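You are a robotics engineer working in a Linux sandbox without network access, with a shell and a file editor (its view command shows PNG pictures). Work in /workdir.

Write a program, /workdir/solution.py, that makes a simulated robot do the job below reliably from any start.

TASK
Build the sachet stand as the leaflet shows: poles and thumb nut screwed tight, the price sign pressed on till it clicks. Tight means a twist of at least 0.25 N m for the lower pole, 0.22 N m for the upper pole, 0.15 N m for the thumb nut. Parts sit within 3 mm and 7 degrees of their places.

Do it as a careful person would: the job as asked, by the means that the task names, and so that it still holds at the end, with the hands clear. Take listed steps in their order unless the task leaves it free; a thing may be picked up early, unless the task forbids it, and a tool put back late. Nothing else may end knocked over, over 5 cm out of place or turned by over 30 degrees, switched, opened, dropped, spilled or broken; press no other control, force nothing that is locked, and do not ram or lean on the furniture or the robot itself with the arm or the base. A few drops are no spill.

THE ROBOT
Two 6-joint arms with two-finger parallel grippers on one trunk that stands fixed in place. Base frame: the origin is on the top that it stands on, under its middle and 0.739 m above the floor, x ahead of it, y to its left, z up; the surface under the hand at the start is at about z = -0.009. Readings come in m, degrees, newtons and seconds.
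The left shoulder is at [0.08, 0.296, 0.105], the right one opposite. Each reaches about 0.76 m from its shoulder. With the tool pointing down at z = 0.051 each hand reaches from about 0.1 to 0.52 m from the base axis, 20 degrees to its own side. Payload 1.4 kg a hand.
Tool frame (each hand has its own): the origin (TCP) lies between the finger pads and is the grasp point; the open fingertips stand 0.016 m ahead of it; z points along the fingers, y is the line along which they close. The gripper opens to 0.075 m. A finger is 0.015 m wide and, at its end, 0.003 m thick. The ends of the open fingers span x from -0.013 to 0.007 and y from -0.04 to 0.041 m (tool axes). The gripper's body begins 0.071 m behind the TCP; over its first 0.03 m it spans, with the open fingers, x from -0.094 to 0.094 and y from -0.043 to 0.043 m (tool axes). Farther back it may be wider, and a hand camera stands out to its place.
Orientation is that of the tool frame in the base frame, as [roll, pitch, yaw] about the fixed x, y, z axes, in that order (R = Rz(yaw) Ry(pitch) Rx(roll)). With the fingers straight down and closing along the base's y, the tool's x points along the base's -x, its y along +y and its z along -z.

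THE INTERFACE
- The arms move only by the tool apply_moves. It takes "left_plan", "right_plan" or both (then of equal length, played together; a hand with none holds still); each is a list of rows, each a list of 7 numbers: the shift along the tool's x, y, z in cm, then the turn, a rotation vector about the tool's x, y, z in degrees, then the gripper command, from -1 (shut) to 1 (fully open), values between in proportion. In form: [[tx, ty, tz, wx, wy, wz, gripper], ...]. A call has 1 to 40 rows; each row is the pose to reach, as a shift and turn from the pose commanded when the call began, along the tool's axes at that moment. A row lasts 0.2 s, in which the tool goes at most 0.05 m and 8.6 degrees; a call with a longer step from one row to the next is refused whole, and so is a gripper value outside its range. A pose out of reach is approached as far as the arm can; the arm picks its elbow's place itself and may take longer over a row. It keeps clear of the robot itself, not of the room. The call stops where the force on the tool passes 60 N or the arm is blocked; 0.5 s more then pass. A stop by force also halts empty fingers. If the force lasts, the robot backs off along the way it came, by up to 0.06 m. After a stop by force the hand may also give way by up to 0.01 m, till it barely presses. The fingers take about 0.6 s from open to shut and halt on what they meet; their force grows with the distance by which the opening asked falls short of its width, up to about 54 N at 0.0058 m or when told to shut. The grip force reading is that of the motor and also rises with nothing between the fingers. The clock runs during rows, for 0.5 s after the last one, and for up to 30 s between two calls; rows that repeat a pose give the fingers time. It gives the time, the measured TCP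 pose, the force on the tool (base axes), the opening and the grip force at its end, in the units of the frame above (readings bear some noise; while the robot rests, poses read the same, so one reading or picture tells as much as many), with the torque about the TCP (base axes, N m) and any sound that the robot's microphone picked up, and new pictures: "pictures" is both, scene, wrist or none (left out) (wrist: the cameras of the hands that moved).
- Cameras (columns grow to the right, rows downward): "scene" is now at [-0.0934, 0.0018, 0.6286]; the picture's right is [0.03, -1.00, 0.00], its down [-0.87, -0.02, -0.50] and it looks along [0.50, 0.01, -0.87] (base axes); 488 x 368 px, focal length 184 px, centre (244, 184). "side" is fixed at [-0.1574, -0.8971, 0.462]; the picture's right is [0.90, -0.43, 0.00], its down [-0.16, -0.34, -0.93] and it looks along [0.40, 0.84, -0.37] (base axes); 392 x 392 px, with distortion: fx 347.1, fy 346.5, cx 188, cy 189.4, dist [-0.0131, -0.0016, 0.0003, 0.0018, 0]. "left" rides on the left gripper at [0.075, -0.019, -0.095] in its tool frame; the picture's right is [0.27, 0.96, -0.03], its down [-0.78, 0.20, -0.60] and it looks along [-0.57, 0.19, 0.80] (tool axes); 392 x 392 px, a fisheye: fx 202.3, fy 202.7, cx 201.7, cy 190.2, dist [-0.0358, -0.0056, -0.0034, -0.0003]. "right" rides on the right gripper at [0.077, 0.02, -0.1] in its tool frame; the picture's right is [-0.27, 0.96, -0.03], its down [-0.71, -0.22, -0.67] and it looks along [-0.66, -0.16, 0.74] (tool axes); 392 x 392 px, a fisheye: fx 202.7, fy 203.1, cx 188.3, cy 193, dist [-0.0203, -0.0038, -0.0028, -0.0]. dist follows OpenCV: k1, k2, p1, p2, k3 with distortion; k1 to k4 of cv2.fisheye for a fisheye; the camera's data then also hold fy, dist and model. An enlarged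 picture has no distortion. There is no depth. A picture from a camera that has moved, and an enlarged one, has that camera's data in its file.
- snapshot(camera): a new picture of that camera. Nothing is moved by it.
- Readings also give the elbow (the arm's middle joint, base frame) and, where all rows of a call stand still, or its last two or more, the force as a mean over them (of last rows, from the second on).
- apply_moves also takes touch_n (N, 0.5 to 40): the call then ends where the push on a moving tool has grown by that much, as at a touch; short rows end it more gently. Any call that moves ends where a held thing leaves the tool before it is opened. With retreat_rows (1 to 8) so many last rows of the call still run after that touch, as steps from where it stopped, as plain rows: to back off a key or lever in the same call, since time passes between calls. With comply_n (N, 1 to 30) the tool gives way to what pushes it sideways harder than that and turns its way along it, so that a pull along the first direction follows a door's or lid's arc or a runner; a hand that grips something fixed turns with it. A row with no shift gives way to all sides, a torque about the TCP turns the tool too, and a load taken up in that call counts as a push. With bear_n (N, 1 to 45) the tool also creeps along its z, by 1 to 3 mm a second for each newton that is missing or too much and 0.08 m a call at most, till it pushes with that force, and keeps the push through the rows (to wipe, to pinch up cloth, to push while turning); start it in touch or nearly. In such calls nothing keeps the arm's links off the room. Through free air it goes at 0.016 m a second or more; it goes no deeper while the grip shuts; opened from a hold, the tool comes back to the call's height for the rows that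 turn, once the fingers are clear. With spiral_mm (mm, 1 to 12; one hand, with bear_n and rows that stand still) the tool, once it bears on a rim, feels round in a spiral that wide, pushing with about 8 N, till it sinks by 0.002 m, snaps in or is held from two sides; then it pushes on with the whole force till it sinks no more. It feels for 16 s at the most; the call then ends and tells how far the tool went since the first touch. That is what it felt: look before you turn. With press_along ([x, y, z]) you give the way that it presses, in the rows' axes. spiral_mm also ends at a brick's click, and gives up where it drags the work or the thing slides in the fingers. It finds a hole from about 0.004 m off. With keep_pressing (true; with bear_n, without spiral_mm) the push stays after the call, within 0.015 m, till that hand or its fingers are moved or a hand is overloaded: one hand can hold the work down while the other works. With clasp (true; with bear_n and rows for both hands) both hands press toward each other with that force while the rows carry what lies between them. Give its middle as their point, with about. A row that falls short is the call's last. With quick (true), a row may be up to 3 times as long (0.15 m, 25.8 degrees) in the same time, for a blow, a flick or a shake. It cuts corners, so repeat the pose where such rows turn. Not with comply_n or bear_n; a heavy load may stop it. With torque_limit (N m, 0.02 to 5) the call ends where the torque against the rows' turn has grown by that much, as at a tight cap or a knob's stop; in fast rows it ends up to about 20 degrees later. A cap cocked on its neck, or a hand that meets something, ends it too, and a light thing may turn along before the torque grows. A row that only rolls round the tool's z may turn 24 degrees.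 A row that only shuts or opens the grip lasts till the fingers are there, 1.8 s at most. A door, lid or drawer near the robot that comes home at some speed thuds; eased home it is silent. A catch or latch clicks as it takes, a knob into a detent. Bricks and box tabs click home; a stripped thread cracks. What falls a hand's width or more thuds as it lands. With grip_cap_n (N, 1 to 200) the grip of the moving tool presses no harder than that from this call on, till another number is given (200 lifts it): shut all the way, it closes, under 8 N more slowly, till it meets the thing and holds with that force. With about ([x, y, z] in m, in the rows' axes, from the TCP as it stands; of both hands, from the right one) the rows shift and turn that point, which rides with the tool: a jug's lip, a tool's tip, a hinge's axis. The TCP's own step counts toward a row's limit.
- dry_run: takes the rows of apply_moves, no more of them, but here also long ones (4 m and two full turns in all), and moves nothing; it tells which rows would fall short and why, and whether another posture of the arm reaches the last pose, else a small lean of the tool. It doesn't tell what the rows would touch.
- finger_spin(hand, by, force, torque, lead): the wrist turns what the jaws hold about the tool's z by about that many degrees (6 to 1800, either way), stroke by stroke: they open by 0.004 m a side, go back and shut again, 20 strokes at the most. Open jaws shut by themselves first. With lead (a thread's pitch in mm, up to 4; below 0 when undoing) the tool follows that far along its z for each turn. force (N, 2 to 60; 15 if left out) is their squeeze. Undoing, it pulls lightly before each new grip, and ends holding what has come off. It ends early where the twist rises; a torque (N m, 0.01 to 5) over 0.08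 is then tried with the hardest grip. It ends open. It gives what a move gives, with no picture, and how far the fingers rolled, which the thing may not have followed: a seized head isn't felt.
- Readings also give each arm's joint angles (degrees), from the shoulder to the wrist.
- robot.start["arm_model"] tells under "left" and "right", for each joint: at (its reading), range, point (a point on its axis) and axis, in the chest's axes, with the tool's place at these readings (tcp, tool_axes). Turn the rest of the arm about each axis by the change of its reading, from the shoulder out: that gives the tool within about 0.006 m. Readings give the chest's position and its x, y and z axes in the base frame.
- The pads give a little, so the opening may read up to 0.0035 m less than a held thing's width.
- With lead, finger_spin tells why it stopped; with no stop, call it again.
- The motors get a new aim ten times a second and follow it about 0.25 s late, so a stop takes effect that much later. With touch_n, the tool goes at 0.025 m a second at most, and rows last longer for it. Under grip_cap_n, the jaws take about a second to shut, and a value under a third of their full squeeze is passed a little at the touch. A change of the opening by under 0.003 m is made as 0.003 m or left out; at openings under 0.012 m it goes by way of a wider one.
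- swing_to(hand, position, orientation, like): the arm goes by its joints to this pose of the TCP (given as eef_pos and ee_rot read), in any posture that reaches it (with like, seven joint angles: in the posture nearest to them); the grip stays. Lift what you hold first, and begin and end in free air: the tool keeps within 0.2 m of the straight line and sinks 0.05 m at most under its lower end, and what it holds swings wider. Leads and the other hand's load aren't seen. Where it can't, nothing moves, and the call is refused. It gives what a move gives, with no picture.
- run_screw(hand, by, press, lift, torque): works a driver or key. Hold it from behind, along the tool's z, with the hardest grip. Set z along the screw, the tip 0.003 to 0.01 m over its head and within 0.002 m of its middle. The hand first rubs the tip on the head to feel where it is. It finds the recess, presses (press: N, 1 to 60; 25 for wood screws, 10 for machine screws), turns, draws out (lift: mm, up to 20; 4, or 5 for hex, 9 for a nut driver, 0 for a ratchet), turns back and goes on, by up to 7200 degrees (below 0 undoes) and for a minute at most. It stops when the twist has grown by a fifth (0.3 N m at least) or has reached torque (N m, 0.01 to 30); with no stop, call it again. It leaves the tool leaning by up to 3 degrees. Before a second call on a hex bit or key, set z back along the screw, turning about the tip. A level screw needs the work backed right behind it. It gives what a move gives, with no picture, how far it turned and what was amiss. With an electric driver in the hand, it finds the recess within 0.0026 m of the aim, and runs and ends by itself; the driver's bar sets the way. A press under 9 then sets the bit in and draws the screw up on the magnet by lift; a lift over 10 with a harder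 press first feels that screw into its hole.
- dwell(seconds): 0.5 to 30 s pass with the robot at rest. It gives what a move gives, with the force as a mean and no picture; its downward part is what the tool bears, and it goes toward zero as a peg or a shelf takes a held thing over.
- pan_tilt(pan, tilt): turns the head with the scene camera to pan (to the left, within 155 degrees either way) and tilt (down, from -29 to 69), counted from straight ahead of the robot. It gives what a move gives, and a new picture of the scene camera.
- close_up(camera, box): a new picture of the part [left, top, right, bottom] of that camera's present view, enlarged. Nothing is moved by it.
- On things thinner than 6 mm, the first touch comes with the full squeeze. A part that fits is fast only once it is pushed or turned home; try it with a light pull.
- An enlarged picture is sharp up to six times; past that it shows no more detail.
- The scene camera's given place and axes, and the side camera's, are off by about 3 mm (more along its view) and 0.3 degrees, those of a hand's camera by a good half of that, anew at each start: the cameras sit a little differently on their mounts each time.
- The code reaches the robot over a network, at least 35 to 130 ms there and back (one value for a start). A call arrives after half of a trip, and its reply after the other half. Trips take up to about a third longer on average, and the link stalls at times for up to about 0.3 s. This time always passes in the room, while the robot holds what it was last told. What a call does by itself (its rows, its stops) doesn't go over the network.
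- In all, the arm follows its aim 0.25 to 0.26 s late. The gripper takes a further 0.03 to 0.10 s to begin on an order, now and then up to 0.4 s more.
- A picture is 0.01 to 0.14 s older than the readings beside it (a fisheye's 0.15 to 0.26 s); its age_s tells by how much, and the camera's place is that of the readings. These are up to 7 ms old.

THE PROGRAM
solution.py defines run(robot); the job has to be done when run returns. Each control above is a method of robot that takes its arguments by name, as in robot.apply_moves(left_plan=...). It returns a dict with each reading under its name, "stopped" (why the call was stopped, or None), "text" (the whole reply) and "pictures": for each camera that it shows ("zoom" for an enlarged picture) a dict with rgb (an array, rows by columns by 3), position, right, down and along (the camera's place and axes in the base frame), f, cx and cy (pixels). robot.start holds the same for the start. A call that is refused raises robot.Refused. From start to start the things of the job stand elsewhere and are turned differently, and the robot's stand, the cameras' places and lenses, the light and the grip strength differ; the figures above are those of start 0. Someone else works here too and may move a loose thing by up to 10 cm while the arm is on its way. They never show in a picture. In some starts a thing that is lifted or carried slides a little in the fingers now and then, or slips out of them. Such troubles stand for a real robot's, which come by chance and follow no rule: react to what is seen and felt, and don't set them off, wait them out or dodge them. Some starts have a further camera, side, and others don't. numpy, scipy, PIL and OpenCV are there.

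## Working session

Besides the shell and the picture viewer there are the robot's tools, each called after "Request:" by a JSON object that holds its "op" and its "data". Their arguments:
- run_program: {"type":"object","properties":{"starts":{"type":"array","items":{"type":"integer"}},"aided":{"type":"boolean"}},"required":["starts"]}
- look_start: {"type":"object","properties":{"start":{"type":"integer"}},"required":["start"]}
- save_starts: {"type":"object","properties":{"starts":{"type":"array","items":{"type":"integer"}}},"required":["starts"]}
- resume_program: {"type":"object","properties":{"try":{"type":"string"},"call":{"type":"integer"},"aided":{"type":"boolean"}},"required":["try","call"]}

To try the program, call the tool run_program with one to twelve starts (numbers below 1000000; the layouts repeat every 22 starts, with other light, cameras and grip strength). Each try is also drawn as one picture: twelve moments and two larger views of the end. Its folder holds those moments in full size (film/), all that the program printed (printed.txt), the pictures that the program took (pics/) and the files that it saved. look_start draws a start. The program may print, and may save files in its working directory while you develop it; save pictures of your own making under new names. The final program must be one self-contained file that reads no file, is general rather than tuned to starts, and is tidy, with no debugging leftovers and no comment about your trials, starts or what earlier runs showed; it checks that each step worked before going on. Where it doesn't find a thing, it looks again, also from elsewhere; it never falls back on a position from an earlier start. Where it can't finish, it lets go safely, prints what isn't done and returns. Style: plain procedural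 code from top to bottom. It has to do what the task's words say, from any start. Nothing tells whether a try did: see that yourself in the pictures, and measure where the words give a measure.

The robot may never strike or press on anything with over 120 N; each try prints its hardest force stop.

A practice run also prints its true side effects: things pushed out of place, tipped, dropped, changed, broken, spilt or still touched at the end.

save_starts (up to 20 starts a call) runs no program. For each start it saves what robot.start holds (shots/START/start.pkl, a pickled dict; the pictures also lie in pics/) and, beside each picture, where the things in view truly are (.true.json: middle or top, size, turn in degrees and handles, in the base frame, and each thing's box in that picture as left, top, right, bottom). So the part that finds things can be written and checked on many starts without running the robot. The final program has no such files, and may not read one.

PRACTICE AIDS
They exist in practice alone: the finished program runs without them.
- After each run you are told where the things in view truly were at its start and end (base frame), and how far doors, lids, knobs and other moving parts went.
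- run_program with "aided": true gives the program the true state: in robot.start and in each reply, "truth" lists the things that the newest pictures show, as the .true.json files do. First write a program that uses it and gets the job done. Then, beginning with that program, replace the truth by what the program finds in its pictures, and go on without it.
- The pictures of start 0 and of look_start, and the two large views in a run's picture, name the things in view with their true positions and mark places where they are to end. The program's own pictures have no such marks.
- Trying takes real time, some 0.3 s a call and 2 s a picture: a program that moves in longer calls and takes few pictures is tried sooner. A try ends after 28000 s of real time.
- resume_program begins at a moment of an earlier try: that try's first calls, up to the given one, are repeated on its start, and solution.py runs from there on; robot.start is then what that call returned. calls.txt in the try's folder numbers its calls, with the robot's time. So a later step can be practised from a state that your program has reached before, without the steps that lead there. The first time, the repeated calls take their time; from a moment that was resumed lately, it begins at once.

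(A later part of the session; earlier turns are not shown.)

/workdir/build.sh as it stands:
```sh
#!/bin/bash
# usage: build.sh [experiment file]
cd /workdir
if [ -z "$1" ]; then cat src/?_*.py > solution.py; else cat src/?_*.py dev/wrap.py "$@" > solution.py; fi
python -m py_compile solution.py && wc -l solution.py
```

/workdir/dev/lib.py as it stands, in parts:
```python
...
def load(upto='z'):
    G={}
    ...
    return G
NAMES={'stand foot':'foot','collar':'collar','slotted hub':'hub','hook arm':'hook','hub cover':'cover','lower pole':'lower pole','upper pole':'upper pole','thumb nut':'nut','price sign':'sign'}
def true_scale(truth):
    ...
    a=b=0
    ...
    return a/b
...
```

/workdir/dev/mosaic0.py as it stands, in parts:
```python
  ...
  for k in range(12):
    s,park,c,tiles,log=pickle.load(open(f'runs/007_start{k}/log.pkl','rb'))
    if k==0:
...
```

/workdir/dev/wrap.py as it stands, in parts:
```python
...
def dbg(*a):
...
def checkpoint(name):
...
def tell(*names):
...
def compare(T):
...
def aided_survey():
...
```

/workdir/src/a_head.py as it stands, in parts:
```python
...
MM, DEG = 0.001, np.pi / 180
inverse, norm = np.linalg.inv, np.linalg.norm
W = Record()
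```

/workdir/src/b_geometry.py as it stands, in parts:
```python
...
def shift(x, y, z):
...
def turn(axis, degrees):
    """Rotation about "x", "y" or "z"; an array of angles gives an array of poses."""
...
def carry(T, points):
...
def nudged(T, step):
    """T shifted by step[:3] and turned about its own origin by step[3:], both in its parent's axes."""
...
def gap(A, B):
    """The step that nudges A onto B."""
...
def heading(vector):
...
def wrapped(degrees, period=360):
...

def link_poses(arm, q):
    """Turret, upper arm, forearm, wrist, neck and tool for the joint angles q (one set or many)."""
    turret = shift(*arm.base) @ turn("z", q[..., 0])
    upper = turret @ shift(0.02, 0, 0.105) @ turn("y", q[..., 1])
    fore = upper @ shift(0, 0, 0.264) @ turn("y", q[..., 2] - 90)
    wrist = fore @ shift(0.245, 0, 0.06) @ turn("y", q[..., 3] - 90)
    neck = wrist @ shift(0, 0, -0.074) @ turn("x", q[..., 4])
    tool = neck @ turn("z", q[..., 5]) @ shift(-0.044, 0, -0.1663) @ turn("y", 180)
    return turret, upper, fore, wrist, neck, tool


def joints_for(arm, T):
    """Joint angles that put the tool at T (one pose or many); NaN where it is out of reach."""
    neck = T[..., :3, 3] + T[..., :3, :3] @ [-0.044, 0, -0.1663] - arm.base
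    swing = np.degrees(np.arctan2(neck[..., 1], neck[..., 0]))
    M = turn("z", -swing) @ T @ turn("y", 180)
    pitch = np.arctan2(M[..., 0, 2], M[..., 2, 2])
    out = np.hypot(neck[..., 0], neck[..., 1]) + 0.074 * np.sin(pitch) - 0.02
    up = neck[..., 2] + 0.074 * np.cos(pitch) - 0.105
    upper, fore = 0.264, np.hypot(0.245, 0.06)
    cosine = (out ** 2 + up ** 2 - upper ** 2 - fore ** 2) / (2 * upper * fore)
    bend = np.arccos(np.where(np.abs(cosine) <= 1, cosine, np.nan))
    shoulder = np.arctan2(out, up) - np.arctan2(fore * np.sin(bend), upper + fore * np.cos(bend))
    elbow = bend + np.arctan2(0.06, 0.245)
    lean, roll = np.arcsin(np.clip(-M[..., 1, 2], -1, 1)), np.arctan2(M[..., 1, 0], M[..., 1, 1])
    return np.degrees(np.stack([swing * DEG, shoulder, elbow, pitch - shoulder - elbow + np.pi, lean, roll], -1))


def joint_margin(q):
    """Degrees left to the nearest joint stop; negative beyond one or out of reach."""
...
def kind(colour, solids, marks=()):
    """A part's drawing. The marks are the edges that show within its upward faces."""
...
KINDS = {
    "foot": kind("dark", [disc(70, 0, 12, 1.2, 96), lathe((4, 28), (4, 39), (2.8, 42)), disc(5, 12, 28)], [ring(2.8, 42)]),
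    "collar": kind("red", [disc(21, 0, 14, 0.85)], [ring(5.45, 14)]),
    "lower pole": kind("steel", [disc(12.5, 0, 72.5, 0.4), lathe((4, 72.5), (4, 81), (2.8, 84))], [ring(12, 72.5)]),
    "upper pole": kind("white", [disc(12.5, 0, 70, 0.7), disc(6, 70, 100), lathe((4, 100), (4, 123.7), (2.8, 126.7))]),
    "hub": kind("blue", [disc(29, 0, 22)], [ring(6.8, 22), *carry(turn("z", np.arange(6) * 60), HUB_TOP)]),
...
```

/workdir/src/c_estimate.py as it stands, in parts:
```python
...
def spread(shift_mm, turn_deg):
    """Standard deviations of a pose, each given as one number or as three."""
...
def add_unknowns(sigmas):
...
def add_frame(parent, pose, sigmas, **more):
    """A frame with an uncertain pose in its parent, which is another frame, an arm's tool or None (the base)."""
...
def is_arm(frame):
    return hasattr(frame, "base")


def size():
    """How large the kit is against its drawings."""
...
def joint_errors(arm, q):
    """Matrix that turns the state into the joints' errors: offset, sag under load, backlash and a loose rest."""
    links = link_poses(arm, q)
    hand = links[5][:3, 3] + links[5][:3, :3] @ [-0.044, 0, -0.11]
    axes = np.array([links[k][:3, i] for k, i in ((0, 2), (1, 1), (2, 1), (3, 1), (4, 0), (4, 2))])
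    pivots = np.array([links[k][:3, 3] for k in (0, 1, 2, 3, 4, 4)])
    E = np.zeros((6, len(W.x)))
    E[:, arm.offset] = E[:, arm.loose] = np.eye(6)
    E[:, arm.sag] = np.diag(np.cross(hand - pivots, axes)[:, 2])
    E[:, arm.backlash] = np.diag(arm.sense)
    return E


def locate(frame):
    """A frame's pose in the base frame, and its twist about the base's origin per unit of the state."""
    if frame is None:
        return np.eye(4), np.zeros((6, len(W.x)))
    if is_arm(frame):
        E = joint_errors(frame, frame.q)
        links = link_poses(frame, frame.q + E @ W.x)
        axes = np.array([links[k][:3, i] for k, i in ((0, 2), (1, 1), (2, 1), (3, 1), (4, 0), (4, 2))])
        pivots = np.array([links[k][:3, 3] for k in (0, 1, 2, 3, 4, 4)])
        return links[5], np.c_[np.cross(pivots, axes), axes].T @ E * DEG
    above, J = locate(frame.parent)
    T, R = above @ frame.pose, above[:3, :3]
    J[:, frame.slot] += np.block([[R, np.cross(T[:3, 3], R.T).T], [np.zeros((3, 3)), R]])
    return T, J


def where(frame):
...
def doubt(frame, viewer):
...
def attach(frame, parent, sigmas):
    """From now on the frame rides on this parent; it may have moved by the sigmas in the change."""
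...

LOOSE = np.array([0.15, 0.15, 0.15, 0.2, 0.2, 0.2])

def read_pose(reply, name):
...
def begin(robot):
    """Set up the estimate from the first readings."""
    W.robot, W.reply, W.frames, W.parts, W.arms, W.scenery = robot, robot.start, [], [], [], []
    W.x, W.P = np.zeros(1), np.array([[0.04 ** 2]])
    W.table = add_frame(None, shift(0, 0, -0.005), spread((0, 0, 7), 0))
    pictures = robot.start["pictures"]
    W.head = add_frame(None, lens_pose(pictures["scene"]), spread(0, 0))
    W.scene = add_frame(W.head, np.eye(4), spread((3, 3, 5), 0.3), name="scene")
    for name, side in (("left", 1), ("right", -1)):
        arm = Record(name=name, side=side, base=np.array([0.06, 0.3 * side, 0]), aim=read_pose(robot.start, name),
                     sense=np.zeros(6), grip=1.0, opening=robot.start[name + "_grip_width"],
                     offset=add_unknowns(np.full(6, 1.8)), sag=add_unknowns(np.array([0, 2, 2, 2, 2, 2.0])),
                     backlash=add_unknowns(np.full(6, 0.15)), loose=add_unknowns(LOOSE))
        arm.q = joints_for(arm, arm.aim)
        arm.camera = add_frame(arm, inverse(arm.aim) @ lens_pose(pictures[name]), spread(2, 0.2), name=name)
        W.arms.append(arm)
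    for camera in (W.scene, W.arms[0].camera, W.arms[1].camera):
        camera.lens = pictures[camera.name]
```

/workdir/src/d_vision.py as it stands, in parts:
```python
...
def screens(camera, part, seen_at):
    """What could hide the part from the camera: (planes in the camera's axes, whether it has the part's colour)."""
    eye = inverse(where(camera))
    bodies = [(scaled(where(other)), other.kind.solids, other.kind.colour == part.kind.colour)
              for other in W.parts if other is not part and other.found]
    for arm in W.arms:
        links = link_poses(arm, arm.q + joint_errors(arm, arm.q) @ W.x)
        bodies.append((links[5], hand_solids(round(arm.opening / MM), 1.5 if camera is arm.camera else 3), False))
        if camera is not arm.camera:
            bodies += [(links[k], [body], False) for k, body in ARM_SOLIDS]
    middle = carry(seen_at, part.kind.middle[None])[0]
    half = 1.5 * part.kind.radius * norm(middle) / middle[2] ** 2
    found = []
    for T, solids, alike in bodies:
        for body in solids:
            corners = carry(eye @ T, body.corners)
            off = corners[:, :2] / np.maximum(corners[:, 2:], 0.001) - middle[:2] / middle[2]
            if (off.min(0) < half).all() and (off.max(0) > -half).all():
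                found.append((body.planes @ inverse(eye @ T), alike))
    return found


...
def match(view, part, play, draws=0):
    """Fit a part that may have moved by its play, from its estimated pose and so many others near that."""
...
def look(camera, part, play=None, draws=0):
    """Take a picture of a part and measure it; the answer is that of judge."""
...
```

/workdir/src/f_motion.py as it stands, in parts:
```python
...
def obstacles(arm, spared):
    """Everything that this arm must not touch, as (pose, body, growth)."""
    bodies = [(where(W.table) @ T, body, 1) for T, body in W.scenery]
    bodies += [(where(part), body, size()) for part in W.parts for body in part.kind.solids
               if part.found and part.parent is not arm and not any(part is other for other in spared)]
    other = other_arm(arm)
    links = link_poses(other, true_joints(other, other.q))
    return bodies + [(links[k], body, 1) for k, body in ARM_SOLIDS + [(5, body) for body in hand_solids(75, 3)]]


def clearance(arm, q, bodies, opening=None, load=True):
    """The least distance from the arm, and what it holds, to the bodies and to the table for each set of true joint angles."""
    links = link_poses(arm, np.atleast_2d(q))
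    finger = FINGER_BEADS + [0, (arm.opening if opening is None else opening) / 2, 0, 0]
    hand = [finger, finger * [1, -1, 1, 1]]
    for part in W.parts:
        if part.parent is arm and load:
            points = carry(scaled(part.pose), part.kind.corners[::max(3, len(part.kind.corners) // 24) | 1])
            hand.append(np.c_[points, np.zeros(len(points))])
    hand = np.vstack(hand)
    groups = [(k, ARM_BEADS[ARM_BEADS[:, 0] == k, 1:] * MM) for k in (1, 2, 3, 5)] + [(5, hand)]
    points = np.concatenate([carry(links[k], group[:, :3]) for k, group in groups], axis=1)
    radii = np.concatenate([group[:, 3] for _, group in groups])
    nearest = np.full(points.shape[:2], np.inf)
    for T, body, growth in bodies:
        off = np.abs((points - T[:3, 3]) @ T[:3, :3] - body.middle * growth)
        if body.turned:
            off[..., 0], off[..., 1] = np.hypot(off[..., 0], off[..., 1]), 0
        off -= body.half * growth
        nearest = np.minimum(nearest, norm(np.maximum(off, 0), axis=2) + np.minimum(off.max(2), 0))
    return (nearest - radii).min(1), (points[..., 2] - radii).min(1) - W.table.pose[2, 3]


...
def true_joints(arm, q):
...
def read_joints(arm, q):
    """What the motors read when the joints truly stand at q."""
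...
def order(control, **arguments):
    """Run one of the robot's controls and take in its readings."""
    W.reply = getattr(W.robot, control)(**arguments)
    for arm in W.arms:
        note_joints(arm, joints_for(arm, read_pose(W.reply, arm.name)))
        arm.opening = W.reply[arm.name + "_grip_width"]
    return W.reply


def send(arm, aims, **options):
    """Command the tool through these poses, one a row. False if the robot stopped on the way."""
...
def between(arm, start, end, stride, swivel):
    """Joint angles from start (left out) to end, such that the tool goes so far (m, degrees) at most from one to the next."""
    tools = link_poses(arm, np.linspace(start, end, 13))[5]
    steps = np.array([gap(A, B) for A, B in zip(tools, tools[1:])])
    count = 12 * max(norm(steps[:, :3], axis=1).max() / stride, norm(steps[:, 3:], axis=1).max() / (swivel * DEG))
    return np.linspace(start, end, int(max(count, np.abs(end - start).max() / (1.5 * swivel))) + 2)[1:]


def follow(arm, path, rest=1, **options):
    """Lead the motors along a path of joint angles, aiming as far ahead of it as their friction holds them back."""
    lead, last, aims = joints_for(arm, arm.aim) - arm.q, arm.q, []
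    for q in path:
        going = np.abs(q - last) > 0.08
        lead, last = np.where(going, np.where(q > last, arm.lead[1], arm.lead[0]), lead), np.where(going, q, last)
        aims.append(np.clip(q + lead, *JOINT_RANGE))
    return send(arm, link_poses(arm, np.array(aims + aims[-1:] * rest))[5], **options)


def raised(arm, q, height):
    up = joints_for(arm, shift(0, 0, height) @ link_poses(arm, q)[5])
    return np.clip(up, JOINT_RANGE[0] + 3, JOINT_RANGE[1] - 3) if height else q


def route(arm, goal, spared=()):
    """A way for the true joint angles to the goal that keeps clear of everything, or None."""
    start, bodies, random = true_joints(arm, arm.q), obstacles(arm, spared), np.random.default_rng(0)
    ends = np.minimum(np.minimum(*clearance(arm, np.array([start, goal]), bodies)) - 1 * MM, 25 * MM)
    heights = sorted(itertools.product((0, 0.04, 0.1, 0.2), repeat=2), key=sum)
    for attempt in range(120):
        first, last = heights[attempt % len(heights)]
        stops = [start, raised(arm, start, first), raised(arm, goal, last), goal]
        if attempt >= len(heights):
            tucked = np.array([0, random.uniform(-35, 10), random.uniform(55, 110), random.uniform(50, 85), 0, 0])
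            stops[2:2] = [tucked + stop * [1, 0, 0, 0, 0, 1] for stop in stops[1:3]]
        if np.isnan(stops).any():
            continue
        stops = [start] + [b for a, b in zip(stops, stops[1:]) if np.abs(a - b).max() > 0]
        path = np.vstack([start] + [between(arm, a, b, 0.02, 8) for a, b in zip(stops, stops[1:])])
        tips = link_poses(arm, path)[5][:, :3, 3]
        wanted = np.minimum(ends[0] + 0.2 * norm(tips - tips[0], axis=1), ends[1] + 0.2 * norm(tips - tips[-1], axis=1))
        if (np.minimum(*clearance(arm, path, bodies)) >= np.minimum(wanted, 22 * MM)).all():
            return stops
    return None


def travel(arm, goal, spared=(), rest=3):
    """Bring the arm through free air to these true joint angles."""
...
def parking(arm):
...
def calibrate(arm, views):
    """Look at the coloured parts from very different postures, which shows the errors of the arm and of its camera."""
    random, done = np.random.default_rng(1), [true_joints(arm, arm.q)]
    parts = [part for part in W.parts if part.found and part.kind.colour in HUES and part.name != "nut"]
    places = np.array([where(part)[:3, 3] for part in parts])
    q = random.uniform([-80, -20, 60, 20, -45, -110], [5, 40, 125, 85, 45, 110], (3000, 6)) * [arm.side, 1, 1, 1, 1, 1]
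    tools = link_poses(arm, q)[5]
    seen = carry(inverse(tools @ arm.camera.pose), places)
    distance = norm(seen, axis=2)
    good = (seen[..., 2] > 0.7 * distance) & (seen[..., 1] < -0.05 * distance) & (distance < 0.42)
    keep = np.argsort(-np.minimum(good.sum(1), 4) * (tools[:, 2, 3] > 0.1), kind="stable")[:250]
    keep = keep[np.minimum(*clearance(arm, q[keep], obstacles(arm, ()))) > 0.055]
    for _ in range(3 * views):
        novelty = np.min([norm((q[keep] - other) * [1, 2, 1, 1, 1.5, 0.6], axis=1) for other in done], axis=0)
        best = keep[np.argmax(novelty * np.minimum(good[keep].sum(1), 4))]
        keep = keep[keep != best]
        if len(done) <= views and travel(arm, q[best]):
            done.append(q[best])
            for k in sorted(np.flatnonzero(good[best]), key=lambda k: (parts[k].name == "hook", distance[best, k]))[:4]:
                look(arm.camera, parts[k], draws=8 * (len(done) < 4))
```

```bash
cd /workdir && cat > dev/batch.py <<'E'
import sys; sys.path.insert(0,'dev')
from lib import *
globals().update(G:=load('f'))
from scipy.optimize import least_squares
np.set_printoptions(precision=2,suppress=True,linewidth=170)
for k in (6,7):
    ev=pickle.load(open(f'runs/008_start{k}/events.pkl','rb')); s=pickle.load(open(f'runs/007_start{k}/log.pkl','rb'))
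    n,st=pickle.load(open(f'runs/008_start{k}/ck_survey.pkl','rb')); vars(W).update(st)
    T=s[0]['truth']+[t for l in s[4] for t in l[2].get('truth',[])]; sc=true_scale(s[0]['truth']); print('scale',sc)
    tz=np.mean([t['centre'][2]-KINDS[NAMES[t['name']]].height*sc/2 for t in s[0]['truth'] if t['name'] in NAMES and t['tilt']==0]); print('tz',tz)
    P0=[]
    for p in W.parts:
        X=where(p); c=carry(X,p.kind.middle[None]*sc)[0]; t=min([t for t in T if NAMES.get(t['name'])==p.name],key=lambda t:norm(c-t['centre']))
        X=shift(*(t['centre']-c)[:2],tz-W.table.pose[2,3])@X; P0.append(X)
    for arm in W.arms:
        M=[];V=[];q=arm.q;sense=arm.sense.copy()
        for e in ev:
            if e[0]=='move':
                q1=joints_for(arm,read_pose(e[2],arm.name)); sense=np.clip(sense+(q1-q)/0.3,-1,1); q=q1; new=True
            elif e[2]==arm.name and e[7]>0.5:
                if new: V.append((q,sense)); new=False
                M.append((len(V)-1,)+e[3:])
        nv=min(len(V),12); M=[m for m in M if m[0]<nv]; ids=sorted({m[1] for m in M})
        def grav(q):
            L=link_poses(arm,q); hand=L[5][:3,3]+L[5][:3,:3]@[-0.044,0,-0.11]
            axes=np.array([L[k][:3,i] for k,i in ((0,2),(1,1),(2,1),(3,1),(4,0),(4,2))]); piv=np.array([L[k][:3,3] for k in (0,1,2,3,4,4)])
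            return np.cross(hand-piv,axes)[:,2]
        Gv=[grav(v[0]) for v in V]
        for base in (1e-6,1):
            sig=np.r_[[3]*6,[2]*6,[.2]*6,spread(2,.2),spread(4,1)*base,0.003,np.tile([.12]*6,nv),np.concatenate([spread((.4,.4,.1),(.05,.05,3 if W.parts[i].name in('hook','hub') else 20)) for i in ids])]
            def res(z):
                x=z*sig; B=nudged(shift(*arm.base),x[24:30])@shift(*-arm.base); Mo=nudged(arm.camera.pose,x[18:24]); o=[z]
                C=[inverse(B@link_poses(arm,V[v][0]+x[:6]+x[6:12]*Gv[v]+x[12:18]*V[v][1]+x[31+6*v:37+6*v])[5]@Mo) for v in range(nv)]
                for v,i,pose,R,mis,_,_,sz in M:
                    j=31+6*nv+6*ids.index(i); X=C[v]@nudged(P0[i],x[j:j+6]); g=np.r_[X[:3,3]-pose[:3,3],cv2.Rodrigues(X[:3,:3]@pose[:3,:3].T)[0][:,0]]
                    o.append(R@np.r_[g,sc+x[30]-sz]-mis)
                return np.concatenate(o)
            r=least_squares(res,np.zeros(len(sig)),method='lm',max_nfev=900); x=r.x*sig
            print(k,arm.name,'cost %.0f'%(2*r.cost),'n',len(M),'off',x[:6],'sag',x[6:12],'bl',x[12:18],'\n   mount',x[18:21]*1e3,x[21:24]/DEG,'base',x[24:27]*1e3,x[27:30]/DEG,'ds %.4f'%x[30],'loose',x[31:31+6*nv].reshape(-1,6).std(0))
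E
time python dev/batch.py
```

```text
scale 1.0666739693766758
tz -0.009018578578433108
6 left cost 927 n 44 off [ 1.35  2.55 -2.27  4.14  1.29  2.81] sag [ 0.   -3.    2.27  2.09  4.78 -0.  ] bl [-0.34 -0.11 -0.11  0.18 -0.16 -0.03] 
   mount [-0.49  0.23  5.04] [-0.02 -0.19 -0.02] base [ 0.  0. -0.] [-0. -0.  0.] ds 0.0018 loose [0.19 0.22 0.2  0.41 0.19 0.27]
6 left cost 245 n 44 off [-0.43 -0.46 -0.05  4.3   1.16  4.34] sag [ 0.    0.94 -0.67  1.05  2.15  0.  ] bl [-0.18 -0.11 -0.04 -0.07 -0.09 -0.1 ] 
   mount [-0.17  0.14  0.94] [ 0.07 -0.27 -0.02] base [15.99  3.23 -5.96] [ 0.4  -0.22 -0.04] ds 0.0000 loose [0.06 0.05 0.04 0.07 0.09 0.07]
6 right cost 243 n 46 off [-0.57 -0.95  1.23 -0.71  1.89 -0.07] sag [ 0.    2.26 -0.83  3.07  0.75  0.  ] bl [-0.09 -0.06 -0.05 -0.02 -0.06 -0.07] 
   mount [ 1.69  0.51 -0.84] [-0.03 -0.08 -0.  ] base [-0. -0. -0.] [ 0.  0. -0.] ds -0.0002 loose [0.11 0.05 0.14 0.12 0.12 0.07]
6 right cost 159 n 46 off [-0.33  0.15 -0.36 -0.24  2.18 -0.35] sag [0.   0.95 0.89 2.47 2.15 0.  ] bl [-0.14 -0.05 -0.01 -0.03 -0.09 -0.04] 
   mount [1.69 0.78 1.7 ] [ 0.01 -0.11 -0.01] base [-0.34 -5.29  0.38] [-0.24 -0.4  -0.03] ds 0.0008 loose [0.05 0.04 0.05 0.06 0.09 0.06]
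scale 1.0412043089750662
tz -0.00853345521345808
7 left cost 307 n 40 off [ 1.77 -2.07  1.81 -1.61 -5.07 -2.41] sag [ 0.    3.41 -0.91  4.36  1.51 -0.  ] bl [ 0.01 -0.05 -0.05 -0.02 -0.14  0.03] 
   mount [-3.08  1.79  0.17] [ 0.07 -0.06 -0.02] base [-0.  0. -0.] [ 0. -0.  0.] ds -0.0011 loose [0.11 0.17 0.12 0.14 0.17 0.16]
7 left cost 120 n 40 off [ 1.52  0.1  -0.45 -0.74 -5.46 -2.22] sag [0.   0.96 0.37 3.19 2.69 0.  ] bl [-0.15 -0.01  0.   -0.08 -0.16 -0.02] 
   mount [-2.27  0.86  1.91] [-0.05 -0.05 -0.  ] base [-3.52  4.22 -2.93] [ 0.3  -0.79  0.17] ds 0.0005 loose [0.03 0.05 0.04 0.08 0.06 0.03]
7 right cost 841 n 37 off [-0.96  0.67 -4.43  3.58 -2.15 -3.64] sag [-0.    1.56 10.73  1.36 -1.06  0.  ] bl [-0.25 -0.14  0.04  0.02 -0.07 -0.04] 
   mount [-0.18  0.41  3.96] [-0.12  0.15  0.01] base [ 0.  0. -0.] [-0.  0. -0.] ds 0.0045 loose [0.2  0.19 0.28 0.19 0.17 0.31]
7 right cost 281 n 37 off [-0.15 -0.98  0.29  3.32 -1.67 -4.03] sag [ 0.    2.29  0.62  3.21  0.88 -0.  ] bl [-0.16 -0.11 -0.05 -0.08 -0.07 -0.09] 
   mount [-0.21  0.22 -2.25] [-0.05  0.13  0.01] base [14.23  2.89 -5.02] [-0.42 -0.43 -0.02] ds 0.0001 loose [0.06 0.12 0.1  0.08 0.06 0.07]
real	0m36.527s
user	0m36.354s
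sys	0m0.124s
```

```bash
cd /workdir && python - <<'E'
s=open('dev/batch.py').read()
s=s.replace("for base in (1e-6,1):","for mode in ('none','len','gain','quad'):")
s=s.replace("spread(4,1)*base","spread(8,1)")
s=s.replace("for i in ids])]\n","for i in ids]),[{'none':1e-9,'len':0.002,'gain':0.5,'quad':0.5}[mode]]*8]\n")
s=s.replace("C=[inverse(B@link_poses(arm,V[v][0]+x[:6]+x[6:12]*Gv[v]+x[12:18]*V[v][1]+x[31+6*v:37+6*v])[5]@Mo) for v in range(nv)]",
"""Q=np.array([V[v][0] for v in range(nv)]); Qc=(Q-Q.mean(0))/57.3; e=x[-8:]*(mode=='len')
                q=Q+x[:6]+x[6:12]*np.array(Gv[:nv])+x[12:18]*np.array([V[v][1] for v in range(nv)])+x[31:31+6*nv].reshape(-1,6)+x[-8:-2]*(Qc*(mode=='gain')+Qc**2*(mode=='quad'))
                C=inverse(B@shift(*arm.base)@turn('z',q[:,0])@shift(.02+e[0],e[1],.105)@turn('y',q[:,1])@shift(0,0,.264+e[2])@turn('y',q[:,2]-90)@shift(.245+e[3],0,.06)@turn('y',q[:,3]-90)@shift(e[4],0,-.074+e[5])@turn('x',q[:,4])@shift(0,e[6],0)@turn('z',q[:,5])@shift(-.044,0,-.1663)@turn('y',180)@Mo)""")
s=s.replace("print(k,arm.name,'cost %.0f'%(2*r.cost),'n',len(M),'off',x[:6],'sag',x[6:12],'bl',x[12:18],'\\n   mount',x[18:21]*1e3,x[21:24]/DEG,'base',x[24:27]*1e3,x[27:30]/DEG,'ds %.4f'%x[30],'loose',x[31:31+6*nv].reshape(-1,6).std(0))",
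"print(k,arm.name,mode,'cost %.0f'%(2*r.cost),'loose %.0f parts %.0f'%((r.x[31:31+6*nv]**2).sum(),(r.x[31+6*nv:-8]**2).sum()),'sag',x[7:11],'base',x[24:27]*1e3,x[-8:]*(1e3 if mode=='len' else 1))")
open('dev/batch2.py','w').write(s)
E
time python dev/batch2.py
```

```text
scale 1.0666739693766758
tz -0.009018578578433108
6 left none cost 230 loose 20 parts 9 sag [ 1.05 -0.76  0.92  2.21] base [16.55  3.25 -6.9 ] [0. 0. 0. 0. 0. 0. 0. 0.]
6 left len cost 227 loose 18 parts 9 sag [1.06 0.12 0.96 2.24] base [16.85  2.26 -6.68] [-0.56  0.55 -0.32 -1.06  0.79 -0.75 -0.05  0.  ]
6 left gain cost 223 loose 16 parts 8 sag [ 1.11 -0.84  0.33  0.28] base [16.93  2.77 -7.11] [ 0.03 -0.02 -0.1  -0.29 -0.39 -0.04  0.    0.  ]
6 left quad cost 228 loose 20 parts 9 sag [ 0.95 -0.9   0.78  1.74] base [16.42  3.39 -6.88] [ 0.01  0.15 -0.07  0.16 -0.21  0.02  0.    0.  ]
6 right none cost 157 loose 18 parts 10 sag [0.92 0.93 2.46 2.08] base [-0.35 -5.46  0.53] [0. 0. 0. 0. 0. 0. 0. 0.]
6 right len cost 153 loose 16 parts 10 sag [0.76 1.03 1.61 1.75] base [-0.21 -6.21  0.37] [-0.66  0.91  1.23  0.06  0.61 -0.84  0.66  0.  ]
6 right gain cost 150 loose 13 parts 10 sag [0.88 0.57 1.13 0.26] base [ 0.36 -4.91  0.51] [-0.15  0.15  0.14 -0.34 -0.39 -0.01  0.    0.  ]
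6 right quad cost 154 loose 17 parts 10 sag [0.88 0.8  2.11 1.74] base [-0.13 -5.48  1.04] [ 0.1  -0.17  0.15 -0.36  0.19 -0.05  0.    0.  ]
scale 1.0412043089750662
tz -0.00853345521345808
7 left none cost 118 loose 14 parts 13 sag [0.92 0.35 3.13 2.68] base [-3.58  4.31 -3.19] [0. 0. 0. 0. 0. 0. 0. 0.]
7 left len cost 115 loose 12 parts 13 sag [1.22 0.81 1.64 2.71] base [-3.55  4.58 -3.93] [-1.17 -0.48  0.34  0.58  1.1   0.77  0.15  0.  ]
7 left gain cost 112 loose 11 parts 12 sag [0.19 0.35 2.33 0.34] base [-3.48  4.34 -3.47] [ 0.07  0.28  0.1  -0.21 -0.34 -0.02  0.    0.  ]
7 left quad cost 117 loose 14 parts 13 sag [0.9  0.24 2.54 2.65] base [-3.52  4.19 -3.32] [-0.02  0.23 -0.21  0.23  0.12  0.02  0.    0.  ]
7 right none cost 269 loose 35 parts 11 sag [2.28 0.44 3.24 0.96] base [14.57  3.01 -5.79] [0. 0. 0. 0. 0. 0. 0. 0.]
7 right len cost 257 loose 32 parts 10 sag [2.62 0.44 1.67 1.05] base [14.67  1.53 -5.71] [ 0.01  1.24  0.19  0.58  2.44  0.15 -1.87  0.  ]
7 right gain cost 264 loose 33 parts 11 sag [1.15 0.64 2.27 0.35] base [14.76  3.44 -6.45] [ 0.09  0.36 -0.05 -0.36 -0.21  0.03  0.    0.  ]
7 right quad cost 264 loose 32 parts 11 sag [2.38 0.44 3.21 0.52] base [14.39  3.2  -5.52] [-0.02 -0.25 -0.31 -0.08  0.18 -0.07  0.    0.  ]
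real	1m1.858s
user	1m1.293s
sys	0m0.149s
```

```bash
cd /workdir && python - <<'E'
import re
def sub(f,pairs):
    s=open(f).read()
    for a,b in pairs:
        assert a in s,(f,a); s=s.replace(a,b)
    open(f,'w').write(s)
sub('src/b_geometry.py',[('def link_poses(arm, q):','def link_poses(base, q):'),('turret = shift(*arm.base) @','turret = base @'),('def joints_for(arm, T):','def joints_for(base, T):'),
('    neck = T[..., :3, 3] + T[..., :3, :3] @ [-0.044, 0, -0.1663] - arm.base\n','    T = inverse(base) @ T\n    neck = T[..., :3, 3] + T[..., :3, :3] @ [-0.044, 0, -0.1663]\n'),
('def joints_for(base, T):','''def joint_axes(links):
    """The six joints' directions and a point on each."""
    frames = [(links[k], axis) for k, axis in ((0, 2), (1, 1), (2, 1), (3, 1), (4, 0), (4, 2))]
    return np.array([T[:3, axis] for T, axis in frames]), np.array([T[:3, 3] for T, _ in frames])


def joints_for(base, T):''')])
sub('src/c_estimate.py',[('hasattr(frame, "base")','hasattr(frame, "camera")'),
('''    links = link_poses(arm, q)
    hand = links[5][:3, 3] + links[5][:3, :3] @ [-0.044, 0, -0.11]
    axes = np.array([links[k][:3, i] for k, i in ((0, 2), (1, 1), (2, 1), (3, 1), (4, 0), (4, 2))])
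    pivots = np.array([links[k][:3, 3] for k in (0, 1, 2, 3, 4, 4)])
''','''    links = link_poses(arm.nominal, q)
    hand = links[5][:3, 3] + links[5][:3, :3] @ [-0.044, 0, -0.11]
    axes, pivots = joint_axes(links)
'''),
('''        links = link_poses(frame, frame.q + E @ W.x)
        axes = np.array([links[k][:3, i] for k, i in ((0, 2), (1, 1), (2, 1), (3, 1), (4, 0), (4, 2))])
        pivots = np.array([links[k][:3, 3] for k in (0, 1, 2, 3, 4, 4)])
        return links[5], np.c_[np.cross(pivots, axes), axes].T @ E * DEG
''','''        base, J = locate(frame.base)
        links = link_poses(base, frame.q + E @ W.x)
        axes, pivots = joint_axes(links)
        return links[5], J + np.c_[np.cross(pivots, axes), axes].T @ E * DEG
'''),
('LOOSE = np.array([0.15, 0.15, 0.15, 0.2, 0.2, 0.2])','LOOSE = np.array([0.08, 0.09, 0.09, 0.12, 0.12, 0.12])'),
('''        arm = Record(name=name, side=side, base=np.array([0.06, 0.3 * side, 0]), aim=read_pose(robot.start, name),
                     sense=np.zeros(6), grip=1.0, opening=robot.start[name + "_grip_width"],
                     offset=add_unknowns(np.full(6, 1.8)), sag=add_unknowns(np.array([0, 2, 2, 2, 2, 2.0])),
                     backlash=add_unknowns(np.full(6, 0.15)), loose=add_unknowns(LOOSE))
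        arm.q = joints_for(arm, arm.aim)
''','''        arm = Record(name=name, side=side, nominal=shift(0.06, 0.3 * side, 0), aim=read_pose(robot.start, name),
                     sense=np.zeros(6), grip=1.0, opening=robot.start[name + "_grip_width"],
                     offset=add_unknowns([1.3, 1.2, 1.2, 3, 3, 3]), sag=add_unknowns([0, 1, 1, 1.3, 1.3, 1.3]),
                     backlash=add_unknowns([0.07] * 6), loose=add_unknowns(LOOSE))
        W.x[arm.sag], W.x[arm.backlash] = [0, 1.2, 0.6, 2.2, 2.2, 2.2], -0.1
        arm.q = joints_for(arm.nominal, arm.aim)
        arm.base = add_frame(None, arm.nominal, spread((9, 7, 5), 0.5))
''')])
sub('src/d_vision.py',[('link_poses(arm, arm.q + joint_errors(arm, arm.q) @ W.x)','link_poses(arm.base.pose, true_joints(arm, arm.q))')])
sub('src/f_motion.py',[('link_poses(other, true','link_poses(other.base.pose, true'),('link_poses(arm, np.atleast_2d(q))','link_poses(arm.base.pose, np.atleast_2d(q))'),
('joints_for(arm, read_pose','joints_for(arm.nominal, read_pose'),('link_poses(arm, np.linspace','link_poses(arm.nominal, np.linspace'),('joints_for(arm, arm.aim)','joints_for(arm.nominal, arm.aim)'),
('link_poses(arm, np.array(aims','link_poses(arm.nominal, np.array(aims'),('joints_for(arm, shift(0, 0, height) @ link_poses(arm, q)[5])','joints_for(arm.nominal, shift(0, 0, height) @ link_poses(arm.nominal, q)[5])'),
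('link_poses(arm, path)','link_poses(arm.nominal, path)'),('tools = link_poses(arm, q)[5]','tools = link_poses(arm.base.pose, q)[5]')])
E
cat > dev/sub.py <<'E'
def sub(f,*pairs):
    s=open(f).read()
    for a,b in pairs:
        assert a in s,(f,a); s=s.replace(a,b)
    open(f,'w').write(s)
def setfn(f,text):
    """replace top-level functions by name (or append)"""
    import re
    s=open(f).read()
    for blk in re.split(r'\n\n\n(?=def )',text.strip('\n')):
        name=re.match(r'def (\w+)',blk).group(1)
        m=re.search(r'^def %s\(.*?(?=\n\n\n\S|\Z)'%name,s,re.S|re.M)
        s=(s[:m.start()]+blk+s[m.end():]) if m else s.rstrip('\n')+'\n\n\n'+blk
    open(f,'w').write(s.rstrip('\n')+'\n')
E
cat > src/g_handling.py <<'E'


# ---------------------------------------------------------------- handling

HELD = spread((2, 0.3, 2), (1, 5, 1))


def named(name):
    return next(part for part in W.parts if part.name == name)


def up(height):
    return shift(0, 0, height)


def glide(arm, goal, stride=0.008, rest=1, **options):
    """Move the tool in a straight line to a true pose."""
    start = where(arm)
    step = gap(start, goal)
    count = int(max(norm(step[:3]) / stride, norm(step[3:]) / (4 * DEG))) + 1
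    path = joints_for(arm.base.pose, np.array([nudged(start, step * k / count) for k in range(1, count + 1)]))
    if np.isnan(path).any():
        return False
    sense, arm.sense = arm.sense, np.clip(arm.sense + (path[-1] - true_joints(arm, arm.q)) / 0.3, -1, 1)
    path, arm.sense = [read_joints(arm, q) for q in path], sense
    return follow(arm, path, rest, **options)


def settle(arm, goal, tolerance, tries=3):
    for _ in range(tries):
        if norm(gap(where(arm), goal)[:3]) > tolerance:
            glide(arm, goal)


def set_opening(arm, width):
    arm.grip = float(np.clip(2 * width / 0.075 - 1, -1, 1))


def work_fingers(arm, width, **options):
    set_opening(arm, width)
    send(arm, [arm.aim] * 2, **options)


def pinch(x, z, azimuth, tilt, depth):
    """Tool pose in a part's frame: the fingers close across the point (x, 0, z), which lies depth beyond the TCP (mm)."""
    return shift(x * MM, 0, z * MM) @ turn("z", azimuth) @ turn("y", 180 - tilt) @ shift(0, 0, -depth * MM)


def low_pinch(x, azimuth, tilt, depth, gap_mm):
    """A pinch whose fingertips stay so far above the part's underside."""
    return pinch(x, gap_mm + (16 - depth) * np.cos(tilt * DEG) + 7 * abs(np.sin(tilt * DEG)), azimuth, tilt, depth)


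def rate(arm, tools, spared, opening, lifts=(0, 0.05)):
    """How good each tool pose is, from its distance to joint stops and obstacles at these lifts; below 0 if it won't do."""
    q = np.array([joints_for(arm.base.pose, up(lift) @ tools) for lift in lifts])
    margin = joint_margin(q - W.x[arm.offset]).min(0)
    score, able = np.full(len(tools), -1.0), np.flatnonzero(margin > 2)
    if len(able):
        room, floor = (value.reshape(len(lifts), -1).min(0) for value in
                       clearance(arm, q[:, able].reshape(-1, 6), obstacles(arm, spared), opening, load=False))
        ease = np.minimum(margin[able], 12) / 12 + np.minimum(room, 0.015) / 0.005 + 1 - np.abs(q[0, able, 4:]).sum(1) / 250
        score[able] = np.where((room > 2 * MM) & (floor > 0), ease, -1)
    return score
E
cat > dev/hx.py <<'E'
def pick0(arm, part, grasps, width, lift=0.05, extra=0.02, **grip):
    grasps = np.array(grasps); opening = min(0.075, width * size() + extra)
    score = rate(arm, where(part) @ grasps, [part], opening, (0, lift)); G = grasps[score.argmax()]
    dbg('pick', part.name, 'score', score.max(), score.argmax()); assert score.max() > 0
    set_opening(arm, opening)
    assert travel(arm, joints_for(arm.base.pose, up(lift) @ where(part) @ G))
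    look(arm.camera, part, draws=4)
    glide(arm, up(lift * 0.4) @ where(part) @ G, rest=2); look(arm.camera, part)
    glide(arm, where(part) @ G, 0.005); dbg('ERR', gap(where(arm), where(part) @ G)[:3] / MM)
    settle(arm, where(part) @ G, 1 * MM); dbg('ERR', gap(where(arm), where(part) @ G)[:3] / MM)
    work_fingers(arm, 0, **grip)
    attach(part, arm, spread((0.7, 2, 0.5), (1.5, 1, 1.5))); part.play = HELD
    dbg('INHAND', gap(np.eye(4), part.pose @ G) / spread(1, 1))
    glide(arm, up(lift) @ where(arm), rest=2); look(arm.camera, part); look(W.scene, part)
    dbg('INHAND', gap(np.eye(4), part.pose @ G) / spread(1, 1), doubt(part, arm) / spread(1, 1))
def over(arm, part, base, z, lift=0.012, az=None, seen=None):
    """bring the held part's origin over height z (mm) of base"""
    spins = turn('z', np.arange(0, 360, 10) if az is None else np.array(az))
    goal = lambda: where(base) @ up(z * MM * size()) @ spins @ inverse(part.pose)
    score = rate(arm, goal(), [base], None, (0, lift + 0.01)); k = score.argmax(); dbg('over', score.max(), k); assert score.max() > 0
    assert travel(arm, joints_for(arm.base.pose, up(lift + 0.01) @ goal()[k]))
    for h in (lift, 0.004):
        for c in (arm.camera, W.scene):
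            for p in [part] + (seen or [base]): look(c, p)
        glide(arm, up(h) @ goal()[k], 0.003, rest=2); dbg('REL', rel(part, base), doubt(part, base) / spread(1, 1))
    for p in [part] + (seen or [base]): look(arm.camera, p)
    dbg('REL', rel(part, base))
    return lambda: goal()[k]
def rel(part, base):
    A, B = where(part), where(base)
    return np.round(np.r_[(A[:3, 3] - B[:3, 3]) / MM, (A[:2, 2] - B[:2, 2]) / DEG, wrapped(heading(A[:, 0]) - heading(B[:, 0]))], 1)
def down_in_rows(arm):
    return (-where(arm)[2, :3]).tolist()
def sync(arm):
    arm.aim = read_pose(W.reply, arm.name)
    order('swing_to', hand=arm.name, position=arm.aim[:3, 3].tolist(), orientation=Rotation.from_matrix(arm.aim[:3, :3]).as_euler('xyz', degrees=True).tolist())
def lead(arm):
    return joints_for(arm.nominal, arm.aim) - arm.q
def prologue(robot):
    begin(robot); T = aided_survey()
    for arm in W.arms:
        calibrate(arm, 4); travel(arm, parking(arm))
    compare(T); dbg('size', size(), 'table', W.table.pose[2, 3]); checkpoint('cal')
AZ = range(0, 360, 10)
E
cat > dev/e2.py <<'E'
def experiment(robot):
    prologue(robot); arm = W.arms[1]; collar, foot = named('collar'), named('foot')
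    pick0(arm, collar, [low_pinch(0, a, t, 10, 2.5) for a in AZ for t in (10, 20, 30)], 0.042)
    goal = over(arm, collar, foot, 42)
    checkpoint('collar_over')
    send(arm, [arm.aim] * 3, bear_n=6, spiral_mm=4, press_along=down_in_rows(arm)); dbg('REL', rel(collar, foot), 'lead', lead(arm))
    tell('collar', 'foot'); look(arm.camera, collar)
    send(arm, [arm.aim] * 3); dbg('REL', rel(collar, foot))
    dbg(W.robot.dry_run(right_plan=[[0, 0, 0, 0, 0, 0, -1]])['text'])
    dbg(W.robot.dry_run(right_plan=[[0, 0, 100, 0, 0, 0, -1]])['text'])
    work_fingers(arm, 0.06); tell('collar', 'foot')
    send(arm, [arm.aim @ up(-0.02), arm.aim @ up(-0.05)]); tell('collar', 'foot')
E
./build.sh dev/hx.py dev/e2.py
```

```text
976 solution.py
```

Request:
{"op": "run_program", "data": {"starts": [0], "aided": true}}

```text
start 0: the program ran to its end; ended at 125 s after 100 calls; force stops 0; side effects: none; picture: runs/009_start0/film.png
truly, at the start (base frame, m): stand foot middle [0.367, -0.145, 0.012], turned 101.0 degrees; collar middle [0.339, 0.037, -0.002], turned -59.0 degrees; slotted hub middle [0.352, 0.192, 0.002], turned -12.0 degrees; hook arm middle [0.099, 0.002, 0.004], turned 108.0 degrees; hook arm middle [0.166, -0.24, 0.004], turned -36.0 degrees; hook arm middle [0.249, -0.004, 0.004], turned -110.0 degrees; hook arm middle [0.221, 0.103, 0.004], turned -138.0 degrees; hook arm middle [0.139, -0.024, 0.004], turned -87.0 degrees; hook arm middle [0.466, 0.037, 0.004], turned -115.0 degrees; hub cover middle [0.413, -0.403, -0.005], turned 106.0 degrees; lower pole middle [0.209, -0.133, 0.004], turned -123.0 degrees; upper pole middle [0.492, -0.244, 0.054], turned -118.0 degrees; thumb nut middle [0.262, -0.29, -0.003],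 turned 159.0 degrees; price sign middle [0.176, -0.353, 0.008], turned 105.0 degrees; rosette middle [0.347, -0.512, 0.0], turned -44.0 degrees; rosette middle [0.428, -0.551, 0.0], turned -125.0 degrees
truly, at the end (base frame, m): stand foot middle [0.367, -0.145, 0.012], turned 101.0 degrees; collar middle [0.366, -0.145, 0.016], turned -81.0 degrees; slotted hub middle [0.352, 0.192, 0.002], turned -12.0 degrees; hook arm middle [0.099, 0.002, 0.004], turned 108.0 degrees; hook arm middle [0.166, -0.24, 0.004], turned -36.0 degrees; hook arm middle [0.249, -0.004, 0.004], turned -110.0 degrees; hook arm middle [0.221, 0.103, 0.004], turned -138.0 degrees; hook arm middle [0.139, -0.024, 0.004], turned -87.0 degrees; hook arm middle [0.466, 0.037, 0.004], turned -115.0 degrees; hub cover middle [0.413, -0.403, -0.005], turned 106.0 degrees; lower pole middle [0.209, -0.133, 0.004], turned -123.0 degrees; upper pole middle [0.492, -0.244, 0.054], turned -118.0 degrees; thumb nut middle [0.262, -0.29, -0.003], turned 159.0 degrees; price sign middle [0.176, -0.353, 0.008], turned 105.0 degrees; sachet stand leaflet middle [0.618, -0.019, 0.122], turned -102.0 degrees; rosette middle [0.347, -0.512, 0.0], turned -44.0 degrees
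ck cal 65; ck collar_over 90; calls 100 real s 92
```

```bash
cd /workdir && f=runs/009_start0/dbg.txt; grep CMP $f | head -4; sed -n '/CHECKPOINT cal/,$p' $f | cut -c1-400; python mont.py tmp/a.png 5 0.7 $(ls runs/009_start0/fit_00[6-9]*.jpg | tail -15)
```

```text
[65] CMP foot [-0.1 -0.2  3.1] yaw 105/101 tilt 0
[65] CMP collar [1.4 1.3 3.1] yaw -55/-59 tilt 0
[65] CMP hub [1.5 0.9 3.1] yaw -12/-12 tilt 0
[65] CMP hook [1.1 0.  3.5] yaw 108/108 tilt 0
[65] CHECKPOINT cal
[65] pick collar score 4.98912867709202 30
[66]    apply_moves {'right_plan': 18} t 96.3 [0.3449, 0.0235, 0.0636] F [-1.5, -1.4, -0.6] M [-0.01, 0.01, 0.01] w 0.062 0.0
[67] fit right collar sup 0.81 sh 1.00 sur 4 mm [ 0.1 -2.1 -1.9] deg [ 0.3  0.3 -0.2]
[68]    apply_moves {'right_plan': 7} t 98.5 [0.3431, 0.0172, 0.032] F [-0.7, 0.2, 0.6] M [-0.02, 0.07, 0.06] w 0.062 0.1
[69] fit right collar sup 0.74 sh 1.00 sur 2 mm [-0.3  1.   0.4] deg [-0.2  0.  -0. ]
[70]    apply_moves {'right_plan': 6} t 100.4 [0.3434, 0.018, 0.0136] F [-0.3, 0.6, 0.5] M [-0.04, 0.01, 0.0] w 0.062 0.1
[70] ERR [ 1.35 -0.14 -3.35]
[71]    apply_moves {'right_plan': 2} t 101.4 [0.3461, 0.0189, 0.0143] F [-1.9, -2.7, -0.6] M [-0.02, -0.01, 0.0] w 0.062 0.1
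[72]    apply_moves {'right_plan': 2} t 102.4 [0.3473, 0.0183, 0.0141] F [-2.4, -2.6, 0.2] M [0.01, 0.05, 0.0] w 0.062 0.1
[73]    apply_moves {'right_plan': 2} t 103.4 [0.3455, 0.0182, 0.0144] F [-2.3, -1.2, -0.5] M [0.03, -0.03, -0.07] w 0.062 0.0
[73] ERR [ 0.13 -0.73 -3.63]
[74]    apply_moves {'right_plan': 2} t 104.6 [0.3452, 0.0182, 0.0144] F [-2.6, -1.5, 0.5] M [0.0, -0.04, -0.01] w 0.0394 54.2
[74] INHAND [ 0.87 -0.79  3.41  0.31  0.31  0.11]
[75]    apply_moves {'right_plan': 9} t 107.0 [0.3446, 0.017, 0.0583] F [0.1, -0.5, -2.5] M [0.01, -0.04, -0.02] w 0.0394 54.0
[76] fit right collar sup 0.72 sh 0.79 sur 1 mm [ 1.3 -0.4 -0.5] deg [-0.  -0.1  0.1]
[77] fit scene collar sup 0.81 sh 0.41 sur 8 mm [ 0.3 -1.7 -2. ] deg [ 0.3 -0.6  0.3]
[77] INHAND [1.09 0.28 3.2  0.19 0.33 0.09] [0.53 0.51 1.31 0.67 0.51 1.69]
[77] over 4.996652787946942 18
[78]    apply_moves {'right_plan': 12} t 110.2 [0.3653, -0.1573, 0.0734] F [0.3, -0.3, 1.8] M [-0.04, 0.02, -0.02] w 0.0394 53.8
[79] fit right collar sup 0.69 sh 0.79 sur 1 mm [-0.  -0.1 -0.6] deg [ 0.4 -0.4  0.3]
[80] fit right foot sup 0.52 sh 0.77 sur 3 mm [ 0.1 -1.5  0.6] deg [-0.1 -1.1  1.1]
[81] fit scene collar sup 0.78 sh 0.45 sur 8 mm [-0.4 -0.7  0.2] deg [-1.5  0.5 -0.2]
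[82] fit scene foot sup 0.43 sh 0.68 sur 1 mm [ 0.1 -0.3  0.2] deg [0.  0.2 0.4]
[83]    apply_moves {'right_plan': 5} t 112.3 [0.3653, -0.1584, 0.0635] F [2.4, 0.4, 0.0] M [0.01, 0.02, 0.05] w 0.0394 54.0
[83] REL [  -2.2   -1.5   51.2    0.4    0.4 -179.9] [0.48 0.71 0.68 0.43 0.48 2.94]
[84] fit right collar sup 0.69 sh 0.79 sur 1 mm [-0.  -0.  -0.4] deg [-0.1 -0.1  0.1]
[85] fit right foot sup 0.52 sh 0.71 sur 1 mm [ 0.1 -0.   0.4] deg [-0.1  0.2 -0.1]
[86] fit scene collar sup 0.86 sh 0.46 sur 8 mm [-0.3 -0.5 -0. ] deg [-1.4  0.6 -0.2]
[87] fit scene foot sup 0.41 sh 0.60 sur 1 mm [0.3 0.  0.1] deg [-0.   0.2  0.5]
[88]    apply_moves {'right_plan': 5} t 114.3 [0.3652, -0.1571, 0.0557] F [0.2, 1.8, 1.2] M [-0.01, 0.05, 0.03] w 0.0394 54.0
[88] REL [ -2.1  -0.4  43.9   0.3   0.  179.9] [0.4  0.64 0.6  0.38 0.4  2.48]
[89] fit right collar sup 0.67 sh 0.79 sur 1 mm [-0.  -0.  -0.3] deg [-0.2  0.   0. ]
[90] fit right foot sup 0.51 sh 0.71 sur 1 mm [-0.2  0.1  0.3] deg [-0.1 -0.4  0.3]
[90] REL [  -2.4   -0.4   43.9    0.3    0.  -179.9]
[90] CHECKPOINT collar_over
[91]    apply_moves {'right_plan': 3, 'bear_n': 6, 'spiral_mm': 4, 'press_along': [0.18, -0.0, 0.98]} t 120.7 [0.3651, -0.1567, 0.0306] F [-0.1, 0.2, 3.5] M [-0.09, 0.06, 0.02] w 0.0394 54.0 the right tool went since the first touch: [0.0009, 0.0004, -0.0123] stopped in row 3 (right hand): it sank and bears again, or is held from two sides; the commanded pose is now the measured one
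[91] REL [  -1.6    0.4   19.5   -0.9   -0.7 -180. ] lead [0. 0. 0. 0. 0. 0.]
[92] TRUTH stand foot [0.367, -0.145, 0.012] yaw 101.0 tilt 0 [-0.009, 0.033]
[92] TRUTH collar [0.366, -0.145, 0.017] yaw -81.0 tilt 2 [0.009, 0.024]
[93] fit right collar sup 0.70 sh 0.72 sur 1 mm [-0.  -0.   0.1] deg [-0.6  0.1  0.1]
[94]    apply_moves {'right_plan': 3} t 122.1 [0.3651, -0.1567, 0.0307] F [0.3, 0.5, 3.6] M [-0.04, 0.02, -0.02] w 0.0394 53.7
[94] REL [ -1.6   0.3  19.6  -1.   -0.7 180. ]
[95] every row is in reach
[96] right hand would fall short: row 1 (row 1: joint 2 at its end (1 is at the shoulder); short by 0.506 m and 0.0 degrees; no clear posture reaches the last pose from here)
[97]    apply_moves {'right_plan': 2} t 123.4 [0.3651, -0.1566, 0.0307] F [-0.4, 0.7, -0.4] M [0.06, -0.03, -0.01] w 0.0604 0.1
[98] TRUTH stand foot [0.367, -0.145, 0.012] yaw 101.0 tilt 0 [-0.009, 0.033]
[98] TRUTH collar [0.366, -0.145, 0.016] yaw -81.0 tilt 0 [0.009, 0.023]
[99]    apply_moves {'right_plan': 2} t 124.5 [0.3643, -0.1577, 0.0708] F [0.1, -0.8, -0.1] M [0.0, -0.02, 0.03] w 0.0604 0.0
[100] TRUTH stand foot [0.367, -0.145, 0.012] yaw 101.0 tilt 0 [-0.009, 0.033]
[100] TRUTH collar [0.366, -0.145, 0.016] yaw -81.0 tilt 0 [0.009, 0.023]
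```

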